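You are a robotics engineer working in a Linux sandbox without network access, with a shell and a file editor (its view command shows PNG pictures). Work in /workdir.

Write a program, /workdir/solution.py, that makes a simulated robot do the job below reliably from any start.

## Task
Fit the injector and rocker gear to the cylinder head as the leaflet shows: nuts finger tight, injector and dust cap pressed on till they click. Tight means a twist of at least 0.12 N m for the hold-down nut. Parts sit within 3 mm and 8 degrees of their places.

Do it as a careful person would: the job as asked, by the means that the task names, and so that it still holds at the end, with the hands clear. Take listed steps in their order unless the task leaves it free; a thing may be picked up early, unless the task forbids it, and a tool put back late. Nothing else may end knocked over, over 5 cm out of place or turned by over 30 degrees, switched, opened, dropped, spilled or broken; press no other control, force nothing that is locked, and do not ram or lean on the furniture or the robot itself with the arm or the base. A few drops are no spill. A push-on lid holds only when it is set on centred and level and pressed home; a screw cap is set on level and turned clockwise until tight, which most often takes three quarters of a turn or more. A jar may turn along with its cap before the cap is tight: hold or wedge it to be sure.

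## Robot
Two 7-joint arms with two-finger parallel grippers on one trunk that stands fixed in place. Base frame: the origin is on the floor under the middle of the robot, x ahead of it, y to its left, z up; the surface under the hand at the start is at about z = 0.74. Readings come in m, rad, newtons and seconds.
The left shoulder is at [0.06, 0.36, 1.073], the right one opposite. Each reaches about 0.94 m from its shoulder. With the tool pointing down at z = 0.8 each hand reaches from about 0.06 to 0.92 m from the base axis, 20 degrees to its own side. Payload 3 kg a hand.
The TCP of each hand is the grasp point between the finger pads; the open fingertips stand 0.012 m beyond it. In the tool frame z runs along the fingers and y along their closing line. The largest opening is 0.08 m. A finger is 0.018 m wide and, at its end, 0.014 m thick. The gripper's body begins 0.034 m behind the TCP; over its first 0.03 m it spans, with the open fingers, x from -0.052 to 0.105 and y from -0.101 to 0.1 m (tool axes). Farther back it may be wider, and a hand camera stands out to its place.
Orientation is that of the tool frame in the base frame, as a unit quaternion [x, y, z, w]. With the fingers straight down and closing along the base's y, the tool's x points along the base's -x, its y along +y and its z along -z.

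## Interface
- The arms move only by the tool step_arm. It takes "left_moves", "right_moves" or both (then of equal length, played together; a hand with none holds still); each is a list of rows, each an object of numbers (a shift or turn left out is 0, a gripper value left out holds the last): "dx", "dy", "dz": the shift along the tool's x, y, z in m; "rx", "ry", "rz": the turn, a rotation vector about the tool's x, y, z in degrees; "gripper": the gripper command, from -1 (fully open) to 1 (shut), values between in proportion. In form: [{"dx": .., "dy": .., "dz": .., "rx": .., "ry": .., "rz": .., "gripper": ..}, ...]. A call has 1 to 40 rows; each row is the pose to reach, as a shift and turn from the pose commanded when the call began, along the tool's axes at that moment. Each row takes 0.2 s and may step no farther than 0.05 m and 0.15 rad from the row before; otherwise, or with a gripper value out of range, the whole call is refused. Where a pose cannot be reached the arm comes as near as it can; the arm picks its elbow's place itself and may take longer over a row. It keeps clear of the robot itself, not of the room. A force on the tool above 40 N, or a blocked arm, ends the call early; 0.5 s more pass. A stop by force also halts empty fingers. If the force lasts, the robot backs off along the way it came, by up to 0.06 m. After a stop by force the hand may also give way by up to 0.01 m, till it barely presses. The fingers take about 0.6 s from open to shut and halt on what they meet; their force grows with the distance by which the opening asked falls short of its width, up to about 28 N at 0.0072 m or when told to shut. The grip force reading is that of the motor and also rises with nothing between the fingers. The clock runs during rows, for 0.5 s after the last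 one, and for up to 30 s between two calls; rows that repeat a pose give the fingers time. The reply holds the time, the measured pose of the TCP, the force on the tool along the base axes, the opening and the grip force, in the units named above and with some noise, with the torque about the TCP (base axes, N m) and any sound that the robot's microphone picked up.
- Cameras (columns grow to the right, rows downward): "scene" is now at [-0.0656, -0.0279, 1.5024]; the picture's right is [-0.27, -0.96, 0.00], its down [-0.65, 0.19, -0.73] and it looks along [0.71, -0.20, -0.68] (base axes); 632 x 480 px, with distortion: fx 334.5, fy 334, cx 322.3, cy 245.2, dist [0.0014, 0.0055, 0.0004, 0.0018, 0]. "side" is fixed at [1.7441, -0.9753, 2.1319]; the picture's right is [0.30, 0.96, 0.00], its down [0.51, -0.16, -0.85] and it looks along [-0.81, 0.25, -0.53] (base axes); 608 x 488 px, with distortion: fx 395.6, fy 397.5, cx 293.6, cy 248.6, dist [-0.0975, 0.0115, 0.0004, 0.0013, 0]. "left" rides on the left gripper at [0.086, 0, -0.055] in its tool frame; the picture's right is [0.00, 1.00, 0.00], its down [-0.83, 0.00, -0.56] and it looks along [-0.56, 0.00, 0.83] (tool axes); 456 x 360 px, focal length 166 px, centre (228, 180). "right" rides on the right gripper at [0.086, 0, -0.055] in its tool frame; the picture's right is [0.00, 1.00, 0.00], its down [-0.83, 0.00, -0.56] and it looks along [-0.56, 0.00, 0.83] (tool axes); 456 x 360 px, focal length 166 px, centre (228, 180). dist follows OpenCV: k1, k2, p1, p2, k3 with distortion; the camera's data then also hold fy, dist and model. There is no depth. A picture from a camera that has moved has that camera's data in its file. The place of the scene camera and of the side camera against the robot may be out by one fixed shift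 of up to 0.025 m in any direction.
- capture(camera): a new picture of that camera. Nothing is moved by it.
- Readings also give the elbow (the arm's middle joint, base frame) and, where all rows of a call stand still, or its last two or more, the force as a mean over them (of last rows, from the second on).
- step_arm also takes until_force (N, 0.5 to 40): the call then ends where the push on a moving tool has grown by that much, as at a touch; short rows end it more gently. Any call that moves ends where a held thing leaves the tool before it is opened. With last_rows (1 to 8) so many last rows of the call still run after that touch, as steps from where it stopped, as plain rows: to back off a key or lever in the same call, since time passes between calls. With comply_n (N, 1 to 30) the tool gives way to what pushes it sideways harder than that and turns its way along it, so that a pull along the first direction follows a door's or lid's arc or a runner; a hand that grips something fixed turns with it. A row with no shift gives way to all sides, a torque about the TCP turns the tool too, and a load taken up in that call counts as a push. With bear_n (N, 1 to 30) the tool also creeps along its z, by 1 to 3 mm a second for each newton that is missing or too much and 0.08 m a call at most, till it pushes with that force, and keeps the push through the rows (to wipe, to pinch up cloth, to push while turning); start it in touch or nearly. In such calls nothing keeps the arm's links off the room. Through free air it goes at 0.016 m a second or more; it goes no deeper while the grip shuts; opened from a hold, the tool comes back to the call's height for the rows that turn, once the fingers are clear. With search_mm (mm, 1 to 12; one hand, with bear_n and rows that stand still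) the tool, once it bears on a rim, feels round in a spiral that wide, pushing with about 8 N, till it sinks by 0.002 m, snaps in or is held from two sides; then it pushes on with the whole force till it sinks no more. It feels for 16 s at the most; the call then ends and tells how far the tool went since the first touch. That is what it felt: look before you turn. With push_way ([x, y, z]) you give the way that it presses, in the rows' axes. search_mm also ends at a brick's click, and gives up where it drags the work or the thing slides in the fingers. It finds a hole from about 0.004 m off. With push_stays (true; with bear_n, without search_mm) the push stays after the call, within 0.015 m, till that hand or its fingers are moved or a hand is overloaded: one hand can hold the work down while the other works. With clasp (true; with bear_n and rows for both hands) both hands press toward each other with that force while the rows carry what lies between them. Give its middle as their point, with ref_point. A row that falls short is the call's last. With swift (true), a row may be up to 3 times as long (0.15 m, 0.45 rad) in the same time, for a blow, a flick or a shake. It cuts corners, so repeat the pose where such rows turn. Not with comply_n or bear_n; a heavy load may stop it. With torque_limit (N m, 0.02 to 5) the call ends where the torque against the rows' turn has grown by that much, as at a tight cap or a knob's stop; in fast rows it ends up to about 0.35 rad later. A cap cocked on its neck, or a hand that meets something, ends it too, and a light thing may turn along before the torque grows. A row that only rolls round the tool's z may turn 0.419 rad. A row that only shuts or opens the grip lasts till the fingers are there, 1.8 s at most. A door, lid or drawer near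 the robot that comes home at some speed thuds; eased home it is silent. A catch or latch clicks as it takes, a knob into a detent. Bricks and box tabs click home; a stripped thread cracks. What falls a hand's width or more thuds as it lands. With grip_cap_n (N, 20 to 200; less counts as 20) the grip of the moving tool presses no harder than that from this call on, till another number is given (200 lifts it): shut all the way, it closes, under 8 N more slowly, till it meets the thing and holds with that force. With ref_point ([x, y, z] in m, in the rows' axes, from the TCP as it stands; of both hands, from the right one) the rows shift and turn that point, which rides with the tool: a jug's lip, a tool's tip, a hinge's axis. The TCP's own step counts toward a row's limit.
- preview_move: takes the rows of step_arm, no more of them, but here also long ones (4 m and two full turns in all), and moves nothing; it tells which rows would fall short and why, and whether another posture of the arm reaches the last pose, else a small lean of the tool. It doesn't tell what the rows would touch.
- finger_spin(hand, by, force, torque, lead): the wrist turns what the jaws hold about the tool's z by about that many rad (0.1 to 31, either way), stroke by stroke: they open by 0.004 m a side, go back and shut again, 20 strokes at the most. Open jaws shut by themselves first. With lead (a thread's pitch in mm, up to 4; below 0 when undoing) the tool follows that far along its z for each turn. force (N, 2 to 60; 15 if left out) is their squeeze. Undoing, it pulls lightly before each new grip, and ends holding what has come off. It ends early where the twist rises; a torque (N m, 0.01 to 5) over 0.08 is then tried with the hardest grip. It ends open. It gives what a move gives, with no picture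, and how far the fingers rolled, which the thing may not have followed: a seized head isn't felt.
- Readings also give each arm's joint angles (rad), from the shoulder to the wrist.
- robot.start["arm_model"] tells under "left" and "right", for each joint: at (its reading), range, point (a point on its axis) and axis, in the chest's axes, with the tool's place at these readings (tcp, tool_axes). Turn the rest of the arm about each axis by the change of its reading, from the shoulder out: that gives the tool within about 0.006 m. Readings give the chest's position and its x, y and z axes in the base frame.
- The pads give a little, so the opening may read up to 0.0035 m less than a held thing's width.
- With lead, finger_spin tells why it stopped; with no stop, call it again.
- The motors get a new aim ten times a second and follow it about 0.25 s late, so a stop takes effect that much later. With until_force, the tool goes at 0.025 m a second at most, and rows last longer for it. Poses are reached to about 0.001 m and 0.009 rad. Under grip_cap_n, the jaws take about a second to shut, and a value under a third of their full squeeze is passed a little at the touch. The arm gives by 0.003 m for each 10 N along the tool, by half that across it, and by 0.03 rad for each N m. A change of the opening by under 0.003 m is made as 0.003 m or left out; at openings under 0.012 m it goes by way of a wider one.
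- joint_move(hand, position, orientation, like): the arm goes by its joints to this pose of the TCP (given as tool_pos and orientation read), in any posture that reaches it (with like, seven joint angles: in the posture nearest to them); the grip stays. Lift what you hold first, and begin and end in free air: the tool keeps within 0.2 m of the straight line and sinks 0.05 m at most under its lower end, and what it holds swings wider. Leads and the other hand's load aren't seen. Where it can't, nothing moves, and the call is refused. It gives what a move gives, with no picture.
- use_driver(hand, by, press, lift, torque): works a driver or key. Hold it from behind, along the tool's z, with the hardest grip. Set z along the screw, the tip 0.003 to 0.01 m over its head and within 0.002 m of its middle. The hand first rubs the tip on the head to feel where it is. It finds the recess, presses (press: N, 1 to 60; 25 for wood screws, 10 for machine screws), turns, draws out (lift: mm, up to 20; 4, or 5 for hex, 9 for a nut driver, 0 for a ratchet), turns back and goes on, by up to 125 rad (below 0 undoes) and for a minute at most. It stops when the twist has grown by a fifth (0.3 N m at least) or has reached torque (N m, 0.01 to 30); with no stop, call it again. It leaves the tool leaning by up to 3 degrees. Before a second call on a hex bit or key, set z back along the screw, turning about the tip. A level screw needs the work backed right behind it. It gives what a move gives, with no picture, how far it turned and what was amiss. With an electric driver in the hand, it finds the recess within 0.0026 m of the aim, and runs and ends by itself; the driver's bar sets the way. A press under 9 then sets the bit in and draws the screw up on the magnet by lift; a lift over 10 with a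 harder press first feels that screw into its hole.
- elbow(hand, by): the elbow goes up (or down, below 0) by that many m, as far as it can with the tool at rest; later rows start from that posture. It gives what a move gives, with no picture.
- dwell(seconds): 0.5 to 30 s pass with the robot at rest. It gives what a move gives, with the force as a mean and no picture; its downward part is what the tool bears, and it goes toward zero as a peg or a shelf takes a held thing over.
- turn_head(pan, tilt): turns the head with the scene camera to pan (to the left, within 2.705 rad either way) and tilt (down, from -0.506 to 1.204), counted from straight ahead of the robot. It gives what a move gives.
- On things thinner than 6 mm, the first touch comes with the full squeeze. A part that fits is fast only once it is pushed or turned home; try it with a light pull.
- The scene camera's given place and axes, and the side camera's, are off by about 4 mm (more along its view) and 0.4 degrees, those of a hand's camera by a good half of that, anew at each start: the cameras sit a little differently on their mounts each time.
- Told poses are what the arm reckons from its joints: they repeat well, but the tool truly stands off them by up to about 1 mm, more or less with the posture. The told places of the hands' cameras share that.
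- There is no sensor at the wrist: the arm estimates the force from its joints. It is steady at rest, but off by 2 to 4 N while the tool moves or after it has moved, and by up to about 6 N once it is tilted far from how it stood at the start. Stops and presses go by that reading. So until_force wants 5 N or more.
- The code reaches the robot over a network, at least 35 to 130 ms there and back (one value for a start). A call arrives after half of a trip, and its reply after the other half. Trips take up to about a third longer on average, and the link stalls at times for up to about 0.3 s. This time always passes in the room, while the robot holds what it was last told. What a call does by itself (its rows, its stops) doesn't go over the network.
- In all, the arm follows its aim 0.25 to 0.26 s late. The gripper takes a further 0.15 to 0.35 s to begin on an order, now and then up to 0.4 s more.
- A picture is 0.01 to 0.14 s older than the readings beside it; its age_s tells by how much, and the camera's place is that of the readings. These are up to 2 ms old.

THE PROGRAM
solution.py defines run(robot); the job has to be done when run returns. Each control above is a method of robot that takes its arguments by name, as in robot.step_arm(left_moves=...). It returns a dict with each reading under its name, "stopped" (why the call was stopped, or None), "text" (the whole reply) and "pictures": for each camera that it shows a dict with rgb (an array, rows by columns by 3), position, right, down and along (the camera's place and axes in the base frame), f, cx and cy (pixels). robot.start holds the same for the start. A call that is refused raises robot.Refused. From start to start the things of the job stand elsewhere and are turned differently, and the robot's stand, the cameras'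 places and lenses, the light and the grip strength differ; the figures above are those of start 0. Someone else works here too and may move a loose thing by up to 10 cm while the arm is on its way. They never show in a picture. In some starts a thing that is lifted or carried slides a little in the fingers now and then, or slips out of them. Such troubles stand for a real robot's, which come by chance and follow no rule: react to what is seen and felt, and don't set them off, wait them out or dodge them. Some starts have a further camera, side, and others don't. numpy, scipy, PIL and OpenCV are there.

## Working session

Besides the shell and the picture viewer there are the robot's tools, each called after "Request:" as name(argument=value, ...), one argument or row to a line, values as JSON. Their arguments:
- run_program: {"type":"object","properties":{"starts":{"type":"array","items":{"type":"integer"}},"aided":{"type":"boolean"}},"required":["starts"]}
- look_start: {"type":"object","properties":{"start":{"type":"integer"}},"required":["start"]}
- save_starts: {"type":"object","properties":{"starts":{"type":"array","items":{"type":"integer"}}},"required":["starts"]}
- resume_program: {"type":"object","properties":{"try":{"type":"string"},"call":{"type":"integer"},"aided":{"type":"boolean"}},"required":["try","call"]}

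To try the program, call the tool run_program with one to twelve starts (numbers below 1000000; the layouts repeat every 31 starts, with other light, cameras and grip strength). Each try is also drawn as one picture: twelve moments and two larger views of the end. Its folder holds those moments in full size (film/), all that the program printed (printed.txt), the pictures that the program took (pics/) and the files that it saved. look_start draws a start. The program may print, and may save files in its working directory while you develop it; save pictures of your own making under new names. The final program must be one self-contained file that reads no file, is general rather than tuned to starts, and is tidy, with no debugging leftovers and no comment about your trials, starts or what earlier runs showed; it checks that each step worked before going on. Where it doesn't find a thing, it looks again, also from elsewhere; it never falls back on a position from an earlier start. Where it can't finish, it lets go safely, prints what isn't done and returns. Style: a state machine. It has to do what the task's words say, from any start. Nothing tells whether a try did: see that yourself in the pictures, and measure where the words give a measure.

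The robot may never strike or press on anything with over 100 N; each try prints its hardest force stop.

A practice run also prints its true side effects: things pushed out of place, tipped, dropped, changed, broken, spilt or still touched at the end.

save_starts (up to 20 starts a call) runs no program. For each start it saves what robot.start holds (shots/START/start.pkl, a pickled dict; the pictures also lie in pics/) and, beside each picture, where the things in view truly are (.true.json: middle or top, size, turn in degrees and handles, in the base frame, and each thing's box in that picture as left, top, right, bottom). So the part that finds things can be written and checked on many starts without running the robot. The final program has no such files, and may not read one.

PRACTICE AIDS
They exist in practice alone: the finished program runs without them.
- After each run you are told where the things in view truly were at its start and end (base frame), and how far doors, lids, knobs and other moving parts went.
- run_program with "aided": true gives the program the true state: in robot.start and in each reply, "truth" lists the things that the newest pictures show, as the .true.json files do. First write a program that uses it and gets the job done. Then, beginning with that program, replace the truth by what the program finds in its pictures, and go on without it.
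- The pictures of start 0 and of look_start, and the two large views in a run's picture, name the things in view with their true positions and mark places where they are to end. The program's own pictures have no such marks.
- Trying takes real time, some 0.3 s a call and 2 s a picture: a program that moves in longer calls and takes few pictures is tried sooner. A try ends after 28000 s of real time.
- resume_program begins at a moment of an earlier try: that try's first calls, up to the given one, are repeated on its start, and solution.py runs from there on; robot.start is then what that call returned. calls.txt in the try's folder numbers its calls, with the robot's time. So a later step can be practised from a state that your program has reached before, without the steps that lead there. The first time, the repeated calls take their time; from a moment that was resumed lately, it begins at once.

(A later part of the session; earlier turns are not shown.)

```bash
cd /workdir && cat src/40_arm.py src/50_plan.py
```

```text
# ---------------------------------------------------------------- the arms

WIDEST = 0.08
FINGERTIP = 12 * MM
THREAD_PITCH = 1.5 * MM
BODY_SKIN = np.vstack([solid.skin(6 * MM) for solid in (
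    box(-20, 20, -102, 102, -50, -34), box(-31, 31, -102, 102, -110, -50), box(-52, -28, -16, 16, -85, -43),
    box(72, 107, -13, 13, -85, -46), box(25, 80, -13, 13, -100, -62))])
WRIST_SKIN = rod(100, -270, -110, corners=16).skin(15 * MM)
FOREARM_SKIN = np.vstack([solid.skin(15 * MM) for solid in (
    rod(106, -137, 55, place=ALONG_Y, corners=16), box(-45, 45, -55, 125, 0, 200))])
UPPER_ARM, FOREARM, HAND = 0.3266, 0.3928, 0.207
EASY_STRETCH, FULL_STRETCH = 0.707, 0.713


class Setback(Exception):
    """Something did not go as planned. It may name the state in which the job is to resume."""

    def __init__(self, reason, resume=None):
        super().__init__(reason)
        self.resume = resume


@functools.lru_cache(maxsize=None)
def finger_skin(millimetres):
    return np.vstack([solid.skin(2.5 * MM) for solid in finger_solids(millimetres * MM)])


class Link:
    """The robot, with its latest readings."""

    def __init__(self, robot):
        self.robot, self.readings, self.snaps = robot, dict(robot.start), 0

    def call(self, control, **arguments):
        try:
            reply = getattr(self.robot, control)(**arguments)
        except self.robot.Refused as refusal:
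            raise Setback(f"{control} was refused: {refusal}") from refusal
        self.readings.update(reply)
        self.snaps += any(sound in str(reply.get("heard")) for sound in ("snap", "click"))
        return reply


class Arm:
    """One arm with its gripper and hand camera. Its aim is the pose last commanded."""

    def __init__(self, link, name):
        self.link, self.name, self.side = link, name, 1 if name == "left" else -1
        self.shoulder = np.array(link.readings["chest position"]) + (0.06, 0.36 * self.side, 0)
        self.rest = pose((0.36, 0.52 * self.side, TABLE + 0.4)) @ DOWN
        self.aloft = pose((0.58, 0.55 * self.side, TABLE + 0.51)) @ DOWN  # the upper arm stands upright
        self.mount = CAMERA_MOUNT.copy()
        self.camera_offsets = []
        self.head, self.clarity = None, 0.65
        self.aim = self.tool

    def reading(self, name):
        return self.link.readings[f"{self.name}_{name}"]

    @property
    def tool(self):
        return pose(self.reading("tool_pos"), Rotation.from_quat(self.reading("orientation")).as_matrix())

    @property
    def opening(self):
        return self.reading("width")

    def look(self):
        self.link.call("dwell", seconds=0.5)
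        picture = self.link.call("capture", camera=self.name)["pictures"][self.name]
        view = View(picture, self.opening, self.mount, self.clarity)
        self.camera_offsets.append(view.tool[:3, 3] - self.tool[:3, 3])
        view.tool[:3, 3] -= np.median(self.camera_offsets, axis=0)
        return view

    # What the arm can reach

    def attitude(self, tool):
        """The tool's lean as a rotation vector, its heading, and that heading from the wrist's middle."""
        lean = swing(-UP, tool[:3, 2])
        outward = tool[:3, 3] - 0.2 * tool[:3, 2] - self.shoulder
        middle = np.arctan2(outward[1], outward[0]) - self.side * np.pi / 4
        roll = wrap(yaw_of(spin(*-lean) @ tool @ DOWN) - middle)
        return lean, middle + roll, roll

    def wrist(self, tool):
        flange = tool[:3, 3] - HAND * tool[:3, 2]
        inward = self.shoulder - flange
        return flange + 0.088 * unit(inward - tool[:3, 2] * (inward @ tool[:3, 2]))

    def stretch(self, tool):
        return np.linalg.norm(self.wrist(tool) - self.shoulder)

    def eased(self, tool):
        """The tool, leant by as much as keeps the arm well short of its full stretch."""
        lean = max(self.stretch(tool) - EASY_STRETCH, 0) / HAND
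        return nudged(tool, np.r_[0, 0, 0, lean * self.lifting_axis(tool)])

    def strain(self, tool):
        """Nought for an easy pose, growing toward the arm's limits and infinite beyond them."""
        lean, _, roll = self.attitude(tool)
        lean, stretch, across = np.linalg.norm(lean), self.stretch(tool), -self.side * tool[1, 3]
        if not 0.24 < stretch < FULL_STRETCH or abs(roll) > 2.6 or lean > 52 * DEG or across > 0.36:
            return np.inf
        backward = self.backward_bend(tool) if stretch < 0.5 and lean > 10 * DEG else 0
        return ((max(stretch - 0.66, 0) / 0.05) ** 2 + (roll / 2.4) ** 4 + (lean / 0.6) ** 2 + (backward / 0.25) ** 2
                + 2 * max(across, 0))

    def forearm_axis(self, tool):
        """The direction in which the forearm rises from the wrist to the elbow."""
        line, stretch = unit(self.shoulder - self.wrist(tool)), self.stretch(tool)
        rise = 12 * DEG + np.arccos(min((stretch ** 2 + FOREARM ** 2 - UPPER_ARM ** 2) / (2 * stretch * FOREARM), 1))
        return np.cos(rise) * line + np.sin(rise) * unit(UP - line * line[2])

    def backward_bend(self, tool):
        """How far the tool points up beyond the line of the forearm, where the wrist has little range."""
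        return max(np.cross(tool[:3, 2], self.forearm_axis(tool)) @ self.lifting_axis(tool), 0)

    def lifting_axis(self, tool):
        """The level axis about which the arm swings up."""
        return unit(np.cross(tool[:3, 3] - self.shoulder, UP))

    def forearm(self, tool):
        """Points on the wrist and on the forearm, which bulges to the inner side."""
        axis = self.forearm_axis(tool)
        inner = self.side * unit(np.cross(axis, tool[:3, 2]))
        link = pose(self.wrist(tool), np.c_[np.cross(inner, axis), inner, axis])
        return np.vstack([carry(tool, WRIST_SKIN), carry(link, FOREARM_SKIN)])

    def swivel(self):
        """The angle by which the elbow stands off the upright plane through shoulder and wrist."""
        line = unit(self.wrist(self.tool) - self.shoulder)
        elbow, upward = (unit(way - line * (way @ line)) for way in (self.reading("elbow") - self.shoulder, UP))
        return np.arccos(np.clip(elbow @ upward, -1, 1))

    def is_wound_up(self):
        """Whether the upper arm has rolled over, which leaves the shoulder little range."""
        return abs(self.reading("joint angles")[2]) > np.pi / 2

    def is_wrist_over(self):
        """Whether the wrist has turned over, so that the tool can no longer point down."""
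        roll, bend = self.reading("joint angles")[4:6]
        return abs(roll) > np.pi / 2 and bend < 0

    # Moving

    def unwind(self):
        """Swings up from the table and takes the usual posture again, if the joints find a way there."""
        swing_up = max(self.rest[2, 3] - self.aim[2, 3], 0) * np.r_[UP, 1.5 * self.lifting_axis(self.aim)]
        self.play(self.between(self.aim, nudged(self.aim, swing_up)))
        for place in (self.aloft, self.rest)[::-1 if self.is_wrist_over() else 1]:
            with contextlib.suppress(Setback):
                self.link.call("joint_move", hand=self.name, position=place[:3, 3].tolist(), orientation=[0, 1, 0, 0],
                               like=[0, -0.3, 0, 2, 0, 1.3, 0])
                break
        self.aim = self.tool

    def raise_elbow(self, beyond=20 * DEG):
        if self.swivel() > beyond:
            self.link.call("elbow", hand=self.name, by=0.4)

    def between(self, start, goal, step=0.045, turn=0.13):
        """Poses from start to goal that keep the wrist's roll within its range."""
        (lean0, heading0, _), (lean1, heading1, _) = self.attitude(start), self.attitude(goal)
        angle = np.linalg.norm(lean1 - lean0) + abs(heading1 - heading0)
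        count = int(max(gap(start, goal) / step, angle / turn)) + 1
        return [pose(start[:3, 3] + t * (goal[:3, 3] - start[:3, 3]), lean0 + t * (lean1 - lean0))
                @ spin(z=heading0 + t * (heading1 - heading0)) @ DOWN
                for t in np.arange(1, count + 1) / count]

    def play(self, poses, opening=None, **options):
        """Plays one row for each pose, and tells why the arm stopped early, if it did."""
        back, rows = inverse(self.aim), []
        for target in poses:
            change = back @ target
            values = np.r_[change[:3, 3], turn_of(change) / DEG].tolist()
            rows.append(dict(zip(("dx", "dy", "dz", "rx", "ry", "rz"), values)))
            if opening is not None:
                rows[-1]["gripper"] = float(1 - 2 * np.clip(opening / WIDEST, 0, 1))
        stopped = self.link.call("step_arm", **{f"{self.name}_moves": rows}, **options)["stopped"]
        self.aim = poses[-1] if self.is_at(poses[-1], 2.5 * MM) and not stopped else self.tool
        return stopped

    def move(self, *goals, opening=None, step=0.045):
        """Moves through free air."""
        legs = zip((self.aim,) + goals, goals)
        poses = [target for start, goal in legs for target in self.between(start, goal, step)]
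        for first in range(0, len(poses), 20):
            chunk = poses[first:first + 20]
            stopped = self.play(chunk, opening)
            if not stopped and len(chunk) > 4:
                self.raise_elbow()
            if not stopped and not self.is_at(chunk[-1], 2.5 * MM):
                stopped = self.play(self.between(self.aim, chunk[-1], step)[:20])
            if stopped or not self.is_at(chunk[-1], 8 * MM if chunk[-1] is poses[-1] else 25 * MM):
                raise Setback(f"the {self.name} arm did not get there ({stopped or 'it fell short'})")

    def is_at(self, goal, within):
        return is_near(self.tool, goal, within, 14 * within)

    def settle(self, goal):
        """Moves to a goal in free air, and works off most of what the arm lags."""
        self.move(goal, step=0.02)
        for _ in range(2):
            if not self.is_at(goal, 0.55 * MM):
                lag = np.r_[self.tool[:3, 3] - self.aim[:3, 3], turn_of(self.tool @ inverse(self.aim))]
                self.aim = nudged(self.aim, 0.6 * lag)
                self.move(goal)

    def feel(self, goal, force=9):
        """Moves slowly toward the goal, until it is there or is stopped twice; tells whether it is there."""
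        for _ in range(2):
            if not self.play(self.between(self.aim, goal, 5 * MM)[:40], until_force=force) \
                    or self.is_at(goal, 1.5 * MM):
                break
        return self.is_at(goal, 2.5 * MM)

    def bear(self, force, rows, **options):
        """Presses straight down with that force."""
        self.play([self.aim] * rows, bear_n=force, push_way=(-self.tool[2, :3]).tolist(), **options)
        self.aim = self.tool

    def twirl(self, angle, twist):
        """Turns a nut on by that angle. Tells how far the fingers rolled, and whether they met that twist."""
        reply = self.link.call("finger_spin", hand=self.name, by=angle, force=15, torque=twist, lead=THREAD_PITCH / MM)
        self.aim = self.tool
        if self.reading("joint angles")[6] > 1.9:  # the wrist is at the end of its roll
            self.play([self.aim @ spin(z=-turn) for turn in np.arange(0.15, 2.7, 0.14)])
            self.raise_elbow()
        return reply.get("fingers rolled", 0), "torque asked" in str(reply["stopped"])

    def grip(self, opening):
        """Drives the fingers to that opening, lifting them a little if they jam on the way."""
        for lift in (0, 1.5 * MM):
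            if not self.play([raised(self.aim, lift)], opening):
                return
        raise Setback(f"the {self.name} fingers are jammed")


# ---------------------------------------------------------------- free space and grips

NO_LOAD = np.zeros((0, 3))
GRAZING = 25.0  # the cost of a pose in which the hand may just touch something


class Relief:
    """The height of everything on the table, millimetre by millimetre."""

    CORNER, CELLS, STEP = np.array([0.1, -0.9]), (1150, 1650), 0.1 * MM

    def __init__(self, bodies, floor=TABLE, guarded=True):
        heights = np.full(self.CELLS, round(floor / self.STEP), np.int16)
        for shape, frame in bodies:
            for solid in shape.solids + shape.guards * guarded:
                self.stamp(heights, solid.moved(frame))
        self.grown = {0: heights}

    def cells(self, points):
        return np.clip(np.round((points[:, :2] - self.CORNER) / MM).astype(int), 0, np.subtract(self.CELLS, 1))

    def stamp(self, heights, solid):
        cells = self.cells(solid.corners)
        low, high = cells.min(0), cells.max(0) + 1
        covered = np.zeros(high - low, np.uint8)
        cv2.fillConvexPoly(covered, cv2.convexHull((cells - low)[:, ::-1].astype(np.int32)), 1)
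        inside = np.argwhere(covered) + low
        index = tuple(inside.T)
        heights[index] = np.maximum(heights[index], np.round(solid.top(inside * MM + self.CORNER) / self.STEP))

    def heights(self, points, margin=0):
        """The greatest height within margin millimetres of each point; the least, if the margin is below nought."""
        if margin not in self.grown:
            form = cv2.getStructuringElement(cv2.MORPH_ELLIPSE if margin < 7 else cv2.MORPH_RECT,
                                             (2 * abs(margin) + 1,) * 2)
            self.grown[margin] = (cv2.dilate if margin > 0 else cv2.erode)(self.grown[0], form)
        return self.grown[margin][tuple(self.cells(points).T)] * self.STEP

    def headroom(self, points, margin):
        return (points[:, 2] - self.heights(points, margin)).min()

    def crowding(self, arm, tool, opening):
        """Nought where the hand has ample room, more where it is tight, infinite where it collides."""
        fingers, body = carry(tool, finger_skin(round(opening / MM))), carry(tool, BODY_SKIN)
        at_fingers = self.headroom(fingers, 1)
        if at_fingers < 0.7 * MM or self.headroom(body, 2) < 1.5 * MM or self.headroom(arm.forearm(tool), 15) < 10 * MM:
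            return np.inf
        return (GRAZING * (at_fingers < 1.7 * MM or self.headroom(body, 4) < 2.5 * MM)
                + 1.0 * (self.headroom(fingers, 3) < 1 * MM) + 0.3 * (self.headroom(fingers, 6) < 1 * MM)
                + 0.5 * (self.headroom(body, 10) < 6 * MM))

    def shortfall(self, arm, tool, opening, load):
        """How much higher the hand and its load must be to travel safely."""
        hand = carry(tool, np.vstack([finger_skin(round(opening / MM))[::3], BODY_SKIN, load]))
        return 12 * MM - self.headroom(np.vstack([hand, arm.forearm(tool)]), 15)


class Grip:
    """How a part sits in a hand. The fingertips reach by depth past the pinch; tool is in the part's frame."""

    def __init__(self, pinch, flip, pitch, depth):
        self.pinch, self.width, self.pitch, self.depth = pinch, pinch.width, pitch, depth
        self.firm = pinch.firm and depth > 1 * MM
        self.contact = pinch.frame @ spin(z=flip) @ DOWN @ spin(y=pitch)
        self.tool = self.contact @ shift(z=depth - FINGERTIP)
        self.cost = pinch.cost + min(abs(pitch) / (25 * DEG), 1.5) + (3.2 * MM - depth) / (3 * MM)


SPINNING = Grip(NUT.pinches[0], 0, 0, 3.2 * MM)


@functools.lru_cache(maxsize=None)
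def grips_for(kind):
    """The grips in which the fingers touch the part at the pinch alone."""
    pitches = np.array([0, 4, 12, 24, 35, 45, 56, 66, 78, 90, 103, 135, 155])
    grips = [Grip(pinch, flip, pitch * DEG, depth * MM)
             for pinch, depth in itertools.product(kind.pinches, (3.2, 1.2, -1))
             for flip in ((0, np.pi) if kind.period > np.pi or pinch.roll else (0,))
             for pitch in np.union1d(pitches, -pitches) if pinch.tips or abs(pitch) < 50]
    return [grip for grip in grips if clears(kind, grip.tool, grip.width + 2 * MM, 0)]


def clears(kind, tool, opening, margin):
    hand = np.vstack([finger_skin(round(opening / MM)), BODY_SKIN[BODY_SKIN[:, 2] > -55 * MM]])
    return kind.shape.distance(carry(tool, hand)).min() > margin


class Approach:
    """How the open hand stands to a grip before it shuts; shutting then draws the part into that grip."""

    def __init__(self, spare, roll, twist, aside):
        self.spare, self.roll, self.twist, self.aside = spare * MM, roll * DEG, twist * DEG, aside
        self.cost = (12 - spare) / 10 + abs(roll) / 6 + abs(twist) / 12 + 2.5 * abs(aside)

    def stance(self, kind, grip):
        """The tool's pose in the part's frame, and the opening."""
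        needed = grip.width + self.spare + 14 * MM * abs(np.sin(self.roll))
        if kind.is_small:
            needed += 7 * MM * abs(np.sin(self.twist))
        else:
            needed = needed / np.cos(self.twist) + 20 * MM * abs(np.tan(self.twist))
        aside = self.aside * max(WIDEST - needed, 0) / 2
        contact = grip.pinch.frame @ spin(z=self.twist) @ inverse(grip.pinch.frame) @ grip.contact @ spin(x=self.roll)
        return contact @ shift(0, aside, grip.depth - FINGERTIP), min(needed + 2 * abs(aside), WIDEST)


APPROACHES = [Approach(*values) for values in itertools.product(
    (12, 6), (0, 10, -10, 20, -20), (0, 14, -14, 28, -28, 45, -45, 58, -58), (0, 1, -1))]


class Plan:
    """One way to move a part: the arm, the open tool's pose in the part's frame, the grip and where it goes.

    The target is a seat in the head's frame, or else a stopover on the table; the origin is where it was gripped."""

    def __init__(self, part, arm, stance, opening, grip, cost, target, to_seat):
        self.part, self.arm, self.stance, self.opening, self.grip = part, arm, stance, opening, grip
        self.cost, self.target, self.to_seat, self.origin = cost, target, to_seat, None

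    @property
    def pick(self):
        return self.part.frame @ self.stance

    @property
    def hover(self):
        """Where the open hand waits, with its fingertips just over the part."""
        top = carry(self.part.frame, self.part.kind.shape.corners)[:, 2].max()
        tips = carry(self.pick, finger_skin(round(self.opening / MM)))[:, 2].min()
        return withdrawn(self.pick, top - tips + 14 * MM)


class Planner:
    """Finds the easiest way to bring a part to its seat, or to a better place on the table first."""

    DETOUR, DEAREST = 5.0, 66.0

    def __init__(self, arms, part, step, relief, shunned=()):
        self.arms, self.part, self.kind, self.step, self.relief = arms, part, part.kind, step, relief
        self.shunned, self.seatings, self.set_downs = shunned, {}, {}

    def best(self, limit, approaches=APPROACHES):
        best, slides = None, self.kind.is_small or abs(self.part.frame[2, 2]) > 0.7
        options = [(grip.cost + approach.cost, grip, approach)
                   for grip, approach in itertools.product(grips_for(self.kind), approaches)
                   if abs(approach.twist) <= (grip.pinch.twist if slides or grip.pinch.roll else 0)
                   and not (self.part.in_tube and (approach.roll or approach.aside))]
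        for cost, grip, approach in sorted(options, key=by_cost):
            if cost >= limit:
                break
            for plan in self.plans(grip, approach, lambda: limit):
                best, limit = plan, plan.cost
        return best

    def plans(self, grip, approach, limit):
        stance, opening = approach.stance(self.kind, grip)
        for turned in self.kind.turns @ stance:
            pick = self.part.frame @ turned
            if pick[2, 2] > -0.6 or abs(pick[2, 1]) > 0.45:
                continue
            for arm in self.arms:
                end_cost, target, to_seat = self.ending(arm, grip, approach.cost < 2.4)
                cost = grip.cost + approach.cost + end_cost
                if cost < limit():
                    cost += arm.strain(pick) + arm.strain(withdrawn(pick, 0.05))
                if cost < limit():
                    cost += self.relief.crowding(arm, pick, opening)
                    cost += 4 * sum(is_near(pick, failed, 8 * MM, 15 * DEG) for failed in self.shunned)
                if cost < limit() and self.relief.crowding(arm, withdrawn(pick, 0.03), opening) < np.inf \
                        and clears(self.kind, stance, opening, 1.5 * MM):
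                    yield Plan(self.part, arm, turned, opening, grip, cost, target, to_seat)

    def ending(self, arm, grip, may_seat):
        """The cost of all that follows the grip, the part's next pose, and whether that is its seat."""
        cost, seat = self.seating(arm, grip) if may_seat else (np.inf, None)
        if cost < self.DETOUR or (self.kind is INJECTOR and not grip.pinch.roll):
            return cost, seat, True
        if (arm, grip) not in self.set_downs:
            self.set_downs[arm, grip] = self.setting_down(arm, grip)
        return min((cost, seat, True), (*self.set_downs[arm, grip], False), key=by_cost)

    def seating(self, arm, grip):
        """The cost of seating the part with this grip, and its turn on the seat in the head's frame."""
        step, best = self.step, self.seatings.get((arm, grip), (np.inf, None))
        if (arm, grip) in self.seatings or abs(grip.pitch) > step.pitch or not grip.firm:
            return best
        for seat in step.seat @ self.kind.turns:
            tool = raised(arm.head @ seat @ grip.tool, 0 if step.finish else step.rest)
            cost = arm.strain(tool) + arm.strain(raised(tool, step.entry + 8 * MM))
            cost += 3 + abs(grip.pitch) / (6 * DEG) if step.finish and grip.pitch else 0
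            cost += 6 * (step.finish == "tighten" and arm.stretch(arm.head @ seat @ SPINNING.tool) > EASY_STRETCH)
            if cost < best[0]:
                over = raised(arm.head @ seat, step.entry + 4 * MM)
                cost += 4 * hidden(over @ grip.tool, carry(over, self.kind.skin), 1 * MM, [(HEAD, arm.head)]).mean()
                best = min(best, (cost + self.relief.crowding(arm, tool, grip.width + 5 * MM), seat), key=by_cost)
        self.seatings[arm, grip] = best
        return best

    def setting_down(self, arm, grip):
        """The cost and pose of a stopover. A part let go at a tilt falls upright, or onto its side."""
        best, axis = (np.inf, None), -np.sign(grip.pitch) * grip.contact[:3, 1]
        for tilt in grip.pinch.tilts:
            if abs(abs(grip.pitch) - tilt * DEG) > 50 * DEG or (tilt and abs(grip.pitch) < 30 * DEG):
                continue
            attitude = spin(x=grip.pinch.roll - grip.pinch.topple) @ spin(*axis * tilt * DEG)
            tipped = grounded(self.kind.shape, attitude)
            hand = carry(tipped @ grip.tool, np.vstack([BODY_SKIN, finger_skin(round(grip.width / MM))]))
            if hand[:, 2].min() < 1 * MM:
                continue
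            righting = grip.tool @ spin(y=np.sign(grip.pitch) * (tilt - 48) * DEG - grip.pitch)
            for onward, frame in self.stopovers:
                tool = frame @ tipped @ grip.tool
                if tilt >= 90:
                    onward = self.stopovers[0][0] + 2 * arm.strain(frame @ tipped @ righting)
                cost = self.DETOUR + np.interp(tilt, TILTS, (0, 1, 3, 12, 12)) + onward
                if cost < best[0]:
                    cost += 2 * arm.strain(tool)
                if cost < best[0]:
                    cost += self.relief.crowding(arm, raised(tool, 1 * MM), grip.width + 8 * MM)
                    best = min(best, (cost, frame @ tipped), key=by_cost)
        return best

    def stopovers(self):
        """Poses on roomy spots of the table, each with the cost of going on to the seat from there."""
        head, radius = self.arms[0].head[:3, 3], round(self.kind.size.max() / MM / 2) + 22
        spots = head + list(itertools.product(np.arange(-0.24, 0.13, 0.03), np.arange(-0.48, 0.49, 0.04), [0]))
        spots = spots[(self.relief.heights(spots, radius) < TABLE + MM)
                      & (self.relief.heights(spots, 110) < TABLE + 0.06)]
        spots = sorted(spots, key=lambda spot: max(np.linalg.norm(spot - arm.shoulder) for arm in self.arms))
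        lying = grounded(self.kind.shape, self.kind.attitudes[0])
        turns = self.kind.turns[::len(self.kind.turns) // 4 or 1]
        picks = [(grip.cost + self.seating(arm, grip)[0], arm, lying @ turn @ grip.tool)
                 for arm, grip, turn in itertools.product(self.arms, grips_for(self.kind), turns)]
        picks = [pick for pick in picks if carry(pick[2], BODY_SKIN)[:, 2].min() > 2.5 * MM]
        picks = sorted(picks, key=by_cost)[:4 * len(turns)]
        poses = []
        for (x, y, _), heading in itertools.product(spots[:12:3] + spots[12::8], np.arange(0, 360, 30) * DEG):
            frame = shift(x, y, TABLE) @ spin(z=heading) @ shift(*-carry(lying, self.kind.shape.middle)[:2])
            cost, arm, tool = min(((cost + 2 * arm.strain(frame @ tool), arm, tool) for cost, arm, tool in picks),
                                  key=by_cost)
            poses.append((cost + min(self.relief.crowding(arm, frame @ tool, 0.03), 6), frame))
        return sorted(poses, key=by_cost)


def route(arm, goal, relief, opening, load):
    """Poses from the tool to the goal that pass over all that stands between them."""
    line = [arm.aim] + arm.between(arm.aim, goal, 14 * MM, 0.042)
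    heights = np.array([tool[2, 3] for tool in line])
    needed = heights + np.maximum([relief.shortfall(arm, tool, opening, load) for tool in line], 0)
    arch = np.minimum(np.maximum.accumulate(needed), np.maximum.accumulate(needed[::-1])[::-1])
    stops = sorted({*range(0, len(line), 3), len(line) - 1})
    return [raised(line[k], arch[max(k - 2, 0):k + 3].max() - heights[k]) for k in stops] + [goal]


def vantages(arm, point, radius, relief, bodies):
    """The cost of two tool poses from which the camera sees all about the point, close up and from two sides."""
    options = []
    headings, leans, slants = np.radians(range(0, 360, 30)), np.radians([0, -20, -35, 20]), np.radians([3, 18, 30, 42])
    for heading, lean, slant, spare in itertools.product(headings, leans, slants, (0, 0.035, 0.08, 0.14, 0.2)):
        distance, attitude = 0.11 + radius + spare, spin(z=heading) @ spin(y=lean) @ DOWN
        if slant - radius / distance > -8 * DEG:
            ray = attitude[:3, :3] @ (-np.sin(slant), 0, np.cos(slant))
            tool = shift(*point - distance * ray) @ attitude @ shift(*-CAMERA_MOUNT[:3, 3])
            options.append((arm.strain(tool) + 20 * spare + 4 * max(0.7 + ray[2], 0), tool, ray))
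    around = point + np.c_[circle(0.6 * radius, corners=5), np.zeros(5)]

    def first_free(candidates):
        for cost, tool, ray in sorted(candidates, key=by_cost):
            if cost == np.inf:
                break
            if relief.shortfall(arm, tool, WIDEST, NO_LOAD) <= 0 and hidden(tool, around, 0, bodies).sum() < 2:
                return cost, tool, ray
        return np.inf, None, None

    cost, first, sight = first_free(options)
    if first is None:
        return np.inf, []
    more, second, _ = first_free([(cost + angle_between(first, tool) + 8 * (ray @ sight > 0.87), tool, ray)
                                  for cost, tool, ray in options if ray @ sight < 0.96])
    return (cost + 20, [first]) if second is None else (cost + more, [first, second])
```

```bash
cd /workdir && cat dev/lg.sh; for r in 032_start235 032_start237 032_start239 032_start240 032_start233; do echo == $r; grep -n -i -E "Setback|stopped|force stop|CHAOS" runs/$r/log.txt | cut -c1-200 | head -30; done
```

```text
#!/bin/bash
# lg.sh run from-pattern lines
grep -v -e "see_head" -e "dwell" /workdir/runs/$1/log.txt | sed 's/stops so far: [0-9]*, the hardest at [0-9]* N\( | \)\?//; s/; the commanded pose is now the measured one//; s/(the readings are from after the stop)//' | grep -v -E "^  #[0-9]+ t=[0-9]+ step_a [lr] n=([2-9]|[12][0-9])  pos.* w=[0-9.]+ *$" | grep -A${3:-30} -m1 -- "$2" | cut -c1-${4:-200}
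== 032_start235
27:  CHAOS dropped injector at [-11.9 189.9 257.1]
28:  EXC Setback('dropped on purpose')
59:  #207 t=401 step_a l n=18 {'until_force': 9} pos=[ 738.1 -107.7  950.7] F=[-1.3, 1.4, -3.6] w=19.2 g=30.0 h=36.2 stopped in row 13 (left hand): touch
60:  #208 t=402 step_a l n=8 {'until_force': 9} pos=[ 738.  -107.2  946.1] F=[-1.4, 0.4, -2.9] w=19.2 g=30.5 h=31.7 stopped in row 4 (left hand): touch
61:  #209 t=408 step_a l n=3 {'bear_n': 10, 'search_mm': 3} pos=[ 736.2 -105.5  916.1] F=[0.4, -0.7, -1.2] w=19.2 g=30.1 h=1.6 the left tool went since the first touch: [-0.0018, 0.0018, -0.03] | stop
78:  CHAOS dropped clamp at [-151.7  275.    90.4]
79:  EXC Setback('dropped on purpose')
116:  #301 t=542 step_a l n=3 {'until_force': 9} pos=[ 674.3 -110.5  919.6] F=[-1.0, 1.5, 1.3] w=14.4 g=29.9 h=9.2 stopped in row 3 (left hand): touch
122:  #314 t=717 finger l n=0 {'by': 12, 'torque': 0.2} pos=[ 674.1 -110.8  910.6] F=[1.1, 1.2, -0.4] w=26.6 g=0.1  fingers rolled: 4.241 | strokes: 6 | stopped: the twist at the wrist rose to the tor
136:  CHAOS dropped left bridge at [ -33.2 -181.8  126.9]
137:  EXC Setback('dropped on purpose')
169:  #384 t=821 step_a r n=20  pos=[ 820.4 -256.5  855.6] F=[-1.3, -1.2, -0.5] w=0.0 g=23.5  stopped in row 9 (right hand): the held thing left the tool; the commanded pose is now the measured one
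170:  EXC Setback('the right arm did not get there (stopped in row 9 (right hand): the held thing left the tool; the commanded pose is now the measured one)')
204:  CHAOS dropped pedestal at [  50.6 -153.3  223.8]
205:  EXC Setback('dropped on purpose')
238:  EXC Setback('the pedestal does not lie as it did')
246:  EXC Setback('the pedestal does not lie as it did')
259:  #625 t=1392 step_a r n=20  pos=[ 615.7 -585.2  837.9] F=[-2.3, -0.5, 5.3] w=36.3 g=30.4  stopped in row 20 (right hand): the force on the tool passed its limit at 45 N (the readings are from aft
260:  EXC Setback('the right arm did not get there (stopped in row 20 (right hand): the force on the tool passed its limit at 45 N (the readings are from after the stop); the commanded pose is now the
263:  #626 t=1394 step_a r n=5  pos=[ 617.2 -583.3  839.1] F=[-0.2, -0.7, 6.8] w=36.3 g=29.7  stopped in row 5 (right hand): the force on the tool passed its limit at 53 N (the readings are from after
264:  EXC Setback('the right arm did not get there (stopped in row 5 (right hand): the force on the tool passed its limit at 53 N (the readings are from after the stop); the commanded pose is now the 
267:  #627 t=1395 step_a r n=3  pos=[ 613.4 -581.1  839. ] F=[-2.1, -0.6, 7.4] w=36.3 g=30.4  stopped in row 3 (right hand): the force on the tool passed its limit at 40 N (the readings are from after
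268:  EXC Setback('the right arm did not get there (stopped in row 3 (right hand): the force on the tool passed its limit at 40 N (the readings are from after the stop); the commanded pose is now the 
272:  #634 t=1404 step_a r n=4 {'until_force': 9} pos=[ 597.3 -599.4  838.3] F=[-1.2, 1.1, 4.4] w=32.9 g=30.1  stopped in row 2 (right hand): the force on the tool passed its limit at 47 N (the readin
273:  #635 t=1406 step_a r n=4 {'until_force': 9} pos=[ 596.7 -599.5  838.3] F=[-1.2, -0.2, -0.8] w=32.9 g=29.8  stopped in row 3 (right hand): touch
281:  EXC Setback('the pedestal does not lie as it did')
327:  #740 t=1618 step_a r n=19  pos=[612.7 -31.5 908. ] F=[-0.9, 0.3, 0.9] w=0.0 g=23.7  stopped in row 4 (right hand): the held thing left the tool; the commanded pose is now the measured one
328:  EXC Setback('the right arm did not get there (stopped in row 4 (right hand): the held thing left the tool; the commanded pose is now the measured one)')
343:  #774 t=1718 step_a l n=3 {'until_force': 9} pos=[485.2 343.4 779.1] F=[-0.1, 2.3, -5.0] w=23.7 g=30.2  stopped in row 3 (left hand): touch
353:  EXC Setback('the long rocker is not in the fingers')
== 032_start237
31:  #175 t=346 step_a l n=18 {'until_force': 9} pos=[ 689.6 -159.3  932.9] F=[-0.6, -2.0, -5.5] w=19.9 g=26.8 h=18.7 stopped in row 16 (left hand): touch
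32:  #176 t=347 step_a l n=4 {'until_force': 9} pos=[ 689.3 -159.6  924.1] F=[0.0, -2.1, -5.6] w=19.9 g=26.3 h=9.9 stopped in row 4 (left hand): touch
33:  #177 t=356 step_a l n=3 {'bear_n': 10, 'search_mm': 3} pos=[ 689.3 -158.7  914.3] F=[-0.5, -1.4, -2.5] w=19.9 g=25.9 h=0.1 the left tool went since the first touch: [0.0002, 0.0006, 0.0] | stoppe
36:  #179 t=358 step_a l n=15 {'bear_n': 30} pos=[ 689.1 -159.   912.1] F=[-6.9, 0.6, -1.6] w=19.9 g=26.6 h=-2.0 heard: snap | stopped in row 5 (left hand): the force on the tool passed its limit at 4
50:  CHAOS dropped clamp at [-38.7 302.7 108.2]
51:  EXC Setback('dropped on purpose')
71:  #235 t=441 step_a r n=12 {'until_force': 9} pos=[ 655.7 -160.4  943.2] F=[-1.5, 0.9, -0.3] w=16.5 g=25.5 h=43.0 stopped in row 6 (right hand): touch
72:  #236 t=442 step_a r n=8 {'until_force': 9} pos=[ 655.6 -160.4  942.6] F=[-0.3, 0.2, -1.1] w=16.5 g=26.1 h=42.4 stopped in row 3 (right hand): touch
73:  #237 t=445 step_a r n=3 {'bear_n': 10, 'search_mm': 3} pos=[ 654.9 -160.1  927.4] F=[0.4, 1.1, 1.0] w=16.5 g=25.9 h=27.3 the right tool went since the first touch: [-0.0009, 0.0002, -0.0136] | st
74:  #238 t=446 step_a r n=5 {'until_force': 9} pos=[ 654.9 -160.   927.4] F=[0.7, 0.9, 0.6] w=16.5 g=25.9 h=27.2 stopped in row 3 (right hand): touch
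75:  #239 t=447 step_a r n=5 {'until_force': 9} pos=[ 654.9 -160.   927.3] F=[0.7, 0.7, 0.8] w=16.5 g=25.9 h=27.2 stopped in row 3 (right hand): touch
76:  #240 t=457 step_a r n=3 {'bear_n': 10, 'search_mm': 5} pos=[ 654.6 -160.1  924.3] F=[2.2, 0.8, -0.4] w=16.5 g=25.8 h=24.3 the right tool went since the first touch: [0.0, -0.0001, -0.0029] | stop
77:  #241 t=458 step_a r n=5 {'until_force': 9} pos=[ 654.6 -160.   924.1] F=[1.4, 0.7, 1.0] w=16.5 g=26.3 h=24.1 stopped in row 3 (right hand): touch
78:  #242 t=459 step_a r n=5 {'until_force': 9} pos=[ 654.6 -160.   924. ] F=[1.4, 0.7, 1.2] w=16.5 g=26.1 h=24.0 stopped in row 3 (right hand): touch
79:  EXC Setback('the clamp does not go on')
111:  #287 t=672 finger r n=0 {'by': 12, 'torque': 0.2} pos=[ 624.  -160.4  910.8] F=[0.2, 0.0, 1.6] w=26.6 g=0.1  fingers rolled: 4.398 | strokes: 4 | stopped: the twist at the wrist rose to the torq
130:  #314 t=704 step_a r n=3 {'until_force': 9} pos=[ 657.  -125.6  909.8] F=[0.8, 0.1, 2.0] w=14.8 g=25.8 h=-0.0 stopped in row 3 (right hand): touch
164:  CHAOS dropped pedestal at [ 127.5 -198.6  168.6]
165:  EXC Setback('dropped on purpose')
251:  CHAOS dropped long rocker at [  65.8 -123.7  160.3]
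252:  EXC Setback('dropped on purpose')
298:  CHAOS dropped short rocker at [-131.9 -308.4   95.4]
299:  EXC Setback('dropped on purpose')
337:  #747 t=1565 step_a r n=3 {'until_force': 9} pos=[ 766.4 -125.6  948.9] F=[5.1, 3.7, 0.1] w=14.6 g=26.1 h=8.3 stopped in row 3 (right hand): touch
338:  #748 t=1566 step_a r n=1 {'until_force': 9} pos=[ 766.4 -125.6  948.9] F=[4.9, 3.6, -1.5] w=14.6 g=26.3 h=8.3 stopped in row 1 (right hand): touch
343:  #759 t=1744 finger r n=0 {'by': 12, 'torque': 0.2} pos=[ 766.2 -126.1  940.2] F=[0.5, 0.4, -1.2] w=26.6 g=0.1  fingers rolled: 6.213 | strokes: 6 | stopped: the twist at the wrist rose to the to
381:  #829 t=2017 finger r n=0 {'by': 12, 'torque': 0.2} pos=[ 763.2 -196.1  941.5] F=[-0.9, 0.8, 0.0] w=47.0 g=0.1  fingers rolled: 4.451 | strokes: 6 | stopped: the twist at the wrist rose to the to
395:  CHAOS dropped dust cap at [-41.5 145.8 145.6]
396:  EXC Setback('dropped on purpose')
== 032_start239
62:  CHAOS dropped injector at [ 98.5  85.2 265.6]
63:  EXC Setback('dropped on purpose')
84:  #318 t=667 step_a l n=9  pos=[700.8 130.2 793.5] F=[1.1, 0.1, -1.7] w=0.0 g=17.4  stopped in row 3 (left hand): the held thing left the tool; the commanded pose is now the measured one
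85:  EXC Setback('the left arm did not get there (stopped in row 3 (left hand): the held thing left the tool; the commanded pose is now the measured one)')
126:  #457 t=943 step_a l n=18 {'until_force': 9} pos=[637.2 -54.5 947.7] F=[-0.6, 1.3, -4.4] w=19.2 g=24.9 h=28.2 stopped in row 14 (left hand): touch
127:  #458 t=944 step_a l n=6 {'until_force': 9} pos=[637.4 -54.4 946.1] F=[-2.5, 0.8, -4.7] w=19.2 g=25.2 h=26.6 stopped in row 3 (left hand): touch
128:  #459 t=948 step_a l n=3 {'bear_n': 10, 'search_mm': 3} pos=[636.2 -53.4 921.3] F=[-1.2, -0.5, -1.9] w=19.2 g=25.4 h=1.8 the left tool went since the first touch: [-0.001, 0.001, -0.0245] | stopp
131:  #461 t=951 step_a l n=15 {'bear_n': 30} pos=[636.6 -54.2 916.3] F=[-4.4, 1.2, -2.1] w=19.2 g=25.2 h=-3.1 heard: snap | stopped in row 12 (left hand): the force on the tool passed its limit at 40
140:  EXC Setback('the clamp does not lie as it did')
170:  CHAOS dropped clamp nut at [-116.7  187.4  113.3]
171:  EXC Setback('dropped on purpose')
194:  #559 t=1225 finger l n=0 {'by': 12, 'torque': 0.2} pos=[574.  -60.  910.1] F=[0.8, 0.0, 0.0] w=24.6 g=0.0  fingers rolled: 2.339 | strokes: 4 | stopped: the twist at the wrist rose to the torque
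238:  #636 t=1344 step_a r n=3  pos=[ 499.6 -544.7  785.9] F=[-0.5, 0.1, 0.6] w=0.0 g=20.1  stopped in row 3 (right hand): the held thing left the tool; the commanded pose is now the measured one
239:  EXC Setback('the right arm did not get there (stopped in row 3 (right hand): the held thing left the tool; the commanded pose is now the measured one)')
307:  #742 t=1487 step_a r n=3  pos=[ 460.4 -194.1  788.7] F=[-0.5, 0.1, -0.3] w=0.0 g=19.7  stopped in row 3 (right hand): the held thing left the tool; the commanded pose is now the measured one
308:  EXC Setback('the right arm did not get there (stopped in row 3 (right hand): the held thing left the tool; the commanded pose is now the measured one)')
335:  EXC Setback('the nut does not lie as it did')
342:  EXC Setback('the nut does not lie as it did')
357:  CHAOS dropped left rocker nut at [115.8 175.3 150. ]
358:  EXC Setback('dropped on purpose')
376:  #898 t=1760 step_a l n=3 {'until_force': 9} pos=[716.4 -26.9 949.2] F=[1.0, 0.9, 1.5] w=14.6 g=25.2 h=8.9 stopped in row 3 (left hand): touch
382:  #910 t=1916 finger l n=0 {'by': 12, 'torque': 0.2} pos=[716.2 -25.8 940.2] F=[0.6, 1.4, 0.7] w=24.7 g=0.1  fingers rolled: 2.251 | strokes: 3 | stopped: the twist at the wrist rose to the torque
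396:  CHAOS dropped right rocker nut at [-171.3  130.6   49.6]
397:  EXC Setback('dropped on purpose')
433:  #1039 t=2094 step_a r n=3 {'until_force': 9} pos=[715.6 -93.8 949.5] F=[-0.2, 0.3, 2.4] w=14.6 g=25.4 h=9.7 stopped in row 3 (right hand): touch
439:  #1051 t=2259 finger r n=0 {'by': 12, 'torque': 0.2} pos=[715.4 -93.3 939.4] F=[-1.2, 0.3, 1.3] w=27.6 g=0.1  fingers rolled: 2.635 | strokes: 4 | stopped: the twist at the wrist rose to the torq
448:  EXC Setback('the dust cap does not lie as it did')
460:  CHAOS dropped dust cap at [-51.1  47.1 212.9]
461:  EXC Setback('dropped on purpose')
495:  #1189 t=2467 step_a r n=4 {'until_force': 9} pos=[639.3 -61.1 950.9] F=[2.0, 3.5, -0.9] w=16.8 g=25.3 h=7.6 stopped in row 4 (right hand): touch
== 032_start240
28:  CHAOS dropped injector at [ 36.7 226.2 254.4]
29:  EXC Setback('dropped on purpose')
63:  #241 t=493 step_a l n=18 {'until_force': 9} pos=[ 636.4 -153.5  936. ] F=[-0.7, 1.1, -3.2] w=19.2 g=37.1 h=19.7 stopped in row 16 (left hand): touch
64:  #242 t=494 step_a l n=4 {'until_force': 9} pos=[ 636.1 -153.3  928.3] F=[-1.1, 0.6, -1.9] w=19.2 g=36.9 h=12.0 stopped in row 4 (left hand): touch
65:  #243 t=497 step_a l n=3 {'bear_n': 10, 'search_mm': 3} pos=[ 635.8 -152.8  918.9] F=[-1.3, -0.7, -1.7] w=19.2 g=36.9 h=2.5 the left tool went since the first touch: [-0.0003, 0.0007, -0.0096] | s
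68:  #245 t=500 step_a l n=15 {'bear_n': 30} pos=[ 636.3 -153.1  914.3] F=[-3.1, 1.4, -0.3] w=19.2 g=37.1 h=-1.9 heard: snap | stopped in row 7 (left hand): the force on the tool passed its limit at 4
107:  #307 t=578 step_a r n=3 {'until_force': 9} pos=[ 574.2 -159.1  919.6] F=[-1.3, 1.4, 1.4] w=14.5 g=37.3 h=8.9 stopped in row 3 (right hand): touch
113:  #318 t=756 finger r n=0 {'by': 12, 'torque': 0.2} pos=[ 573.9 -159.8  910.5] F=[0.0, 2.2, 0.0] w=27.5 g=0.1  fingers rolled: 3.787 | strokes: 5 | stopped: the twist at the wrist rose to the torq
165:  CHAOS dropped pedestal at [  68.7 -163.7  198.5]
166:  EXC Setback('dropped on purpose')
261:  #566 t=1317 finger r n=0 {'by': 12, 'torque': 0.17590400000000003} pos=[ 716.4 -125.9  939.7] F=[-1.5, 1.1, 1.0] w=26.7 g=0.2  fingers rolled: 1.222 | strokes: 4 | stopped: the twist at the wris
298:  #633 t=1578 finger r n=0 {'by': 12, 'torque': 0.2} pos=[ 715.1 -194.3  940.3] F=[0.0, 1.8, 0.7] w=26.7 g=0.0  fingers rolled: 3.735 | strokes: 7 | stopped: the twist at the wrist rose to the tor
312:  CHAOS dropped dust cap at [-166.5  214.1   43.6]
313:  EXC Setback('dropped on purpose')
347:  #747 t=1744 step_a r n=4 {'until_force': 9} pos=[ 639.8 -160.5  950.7] F=[0.3, 3.1, -0.7] w=16.3 g=37.5 h=8.6 stopped in row 4 (right hand): touch
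== 032_start233
31:  #174 t=330 step_a l n=18 {'until_force': 9} pos=[639.9 -10.6 917.1] F=[-0.3, -0.3, -3.1] w=19.9 g=45.0 h=3.2 stopped in row 18 (left hand): touch
48:  CHAOS dropped clamp at [ 29.4 161.1 125.7]
49:  EXC Setback('dropped on purpose')
80:  EXC Setback('no clamp was found')
105:  #525 t=1122 step_a l n=12 {'until_force': 9} pos=[603.5  -9.8 921.3] F=[0.4, 0.0, -0.4] w=16.8 g=45.3 h=22.2 stopped in row 11 (left hand): touch
106:  #526 t=1123 step_a l n=4 {'until_force': 9} pos=[603.5  -9.8 921.3] F=[0.2, 0.4, 0.5] w=16.8 g=45.3 h=22.2 stopped in row 3 (left hand): touch
107:  #527 t=1128 step_a l n=3 {'bear_n': 10, 'search_mm': 3} pos=[603.6  -9.9 920.8] F=[-5.3, 2.7, 1.4] w=16.8 g=45.7 h=21.6 the left tool went since the first touch: [0.0001, -0.0001, -0.0004] | sto
108:  #528 t=1130 step_a l n=4 {'until_force': 9} pos=[603.6  -9.9 920.9] F=[-1.0, 1.0, 0.3] w=16.8 g=45.1 h=21.7 stopped in row 3 (left hand): touch
109:  #529 t=1130 step_a l n=4 {'until_force': 9} pos=[603.6  -9.9 920.9] F=[-0.4, 0.9, -0.5] w=16.8 g=44.8 h=21.6 stopped in row 2 (left hand): touch
110:  #530 t=1136 step_a l n=3 {'bear_n': 10, 'search_mm': 5} pos=[603.6  -9.9 920.8] F=[-0.8, 1.5, -0.4] w=16.8 g=44.9 h=21.6 the left tool went since the first touch: [0.0, 0.0, -0.0001] | stopped i
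111:  #531 t=1137 step_a l n=4 {'until_force': 9} pos=[603.6  -9.9 920.9] F=[-0.4, 0.8, -0.3] w=16.8 g=44.4 h=21.7 stopped in row 3 (left hand): touch
112:  #532 t=1138 step_a l n=4 {'until_force': 9} pos=[603.6  -9.9 920.9] F=[-0.2, 0.4, -0.6] w=16.8 g=44.7 h=21.7 stopped in row 3 (left hand): touch
113:  EXC Setback('the clamp does not go on')
121:  #542 t=1149 step_a l n=12 {'until_force': 9} pos=[603.7  -9.8 921.3] F=[2.2, -0.4, -0.8] w=16.8 g=45.0 h=22.0 stopped in row 11 (left hand): touch
122:  #543 t=1150 step_a l n=4 {'until_force': 9} pos=[603.7  -9.7 921.2] F=[2.2, -0.6, -0.2] w=16.8 g=45.4 h=21.9 stopped in row 3 (left hand): touch
124:  #545 t=1168 step_a l n=4 {'until_force': 9} pos=[603.4  -9.4 920.9] F=[1.9, 0.6, 1.8] w=16.8 g=44.8 h=21.9 stopped in row 3 (left hand): touch
125:  #546 t=1169 step_a l n=4 {'until_force': 9} pos=[603.4  -9.4 920.9] F=[1.8, 0.8, 1.5] w=16.8 g=44.6 h=21.9 stopped in row 3 (left hand): touch
126:  #547 t=1175 step_a l n=3 {'bear_n': 10, 'search_mm': 5} pos=[603.4  -9.3 921. ] F=[1.3, -0.8, -0.9] w=16.8 g=45.3 h=22.0 the left tool went since the first touch: [0.0, 0.0001, 0.0001] | stopped
127:  #548 t=1176 step_a l n=4 {'until_force': 9} pos=[603.4  -9.4 920.9] F=[0.1, -0.1, 0.8] w=16.8 g=44.8 h=21.9 stopped in row 3 (left hand): touch
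128:  #549 t=1178 step_a l n=4 {'until_force': 9} pos=[603.4  -9.3 920.9] F=[-0.1, 0.2, 1.3] w=16.8 g=45.4 h=21.9 stopped in row 3 (left hand): touch
129:  EXC Setback('the clamp does not go on')
137:  #558 t=1187 step_a l n=12 {'until_force': 9} pos=[603.6  -9.7 921.3] F=[0.9, 0.4, -0.5] w=16.8 g=45.2 h=22.2 stopped in row 11 (left hand): touch
138:  #559 t=1188 step_a l n=4 {'until_force': 9} pos=[603.6  -9.7 921.2] F=[0.9, -0.4, -0.2] w=16.8 g=44.9 h=22.2 stopped in row 3 (left hand): touch
139:  #560 t=1193 step_a l n=3 {'bear_n': 10, 'search_mm': 3} pos=[603.6  -9.8 920.8] F=[-0.3, -0.9, 0.4] w=16.8 g=45.1 h=21.7 the left tool went since the first touch: [0.0, -0.0001, -0.0003] | stopp
140:  #561 t=1194 step_a l n=4 {'until_force': 9} pos=[603.6  -9.8 920.8] F=[-0.3, -0.4, 0.6] w=16.8 g=45.1 h=21.8 stopped in row 3 (left hand): touch
141:  #562 t=1195 step_a l n=4 {'until_force': 9} pos=[603.6  -9.8 920.8] F=[-0.1, -0.3, 0.6] w=16.8 g=45.0 h=21.8 stopped in row 3 (left hand): touch
142:  #563 t=1199 step_a l n=3 {'bear_n': 10, 'search_mm': 5} pos=[603.6  -9.6 920.9] F=[0.4, -1.3, -1.2] w=16.8 g=44.7 h=21.8 the left tool went since the first touch: [0.0, 0.0001, 0.0001] | stopped
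143:  #564 t=1200 step_a l n=4 {'until_force': 9} pos=[603.6  -9.7 920.9] F=[-0.1, -1.0, -0.1] w=16.8 g=44.7 h=21.9 stopped in row 2 (left hand): touch
144:  #565 t=1202 step_a l n=4 {'until_force': 9} pos=[603.6  -9.7 920.9] F=[-0.8, -0.5, -0.2] w=16.8 g=45.0 h=21.9 stopped in row 3 (left hand): touch
145:  EXC Setback('the clamp does not go on')
```

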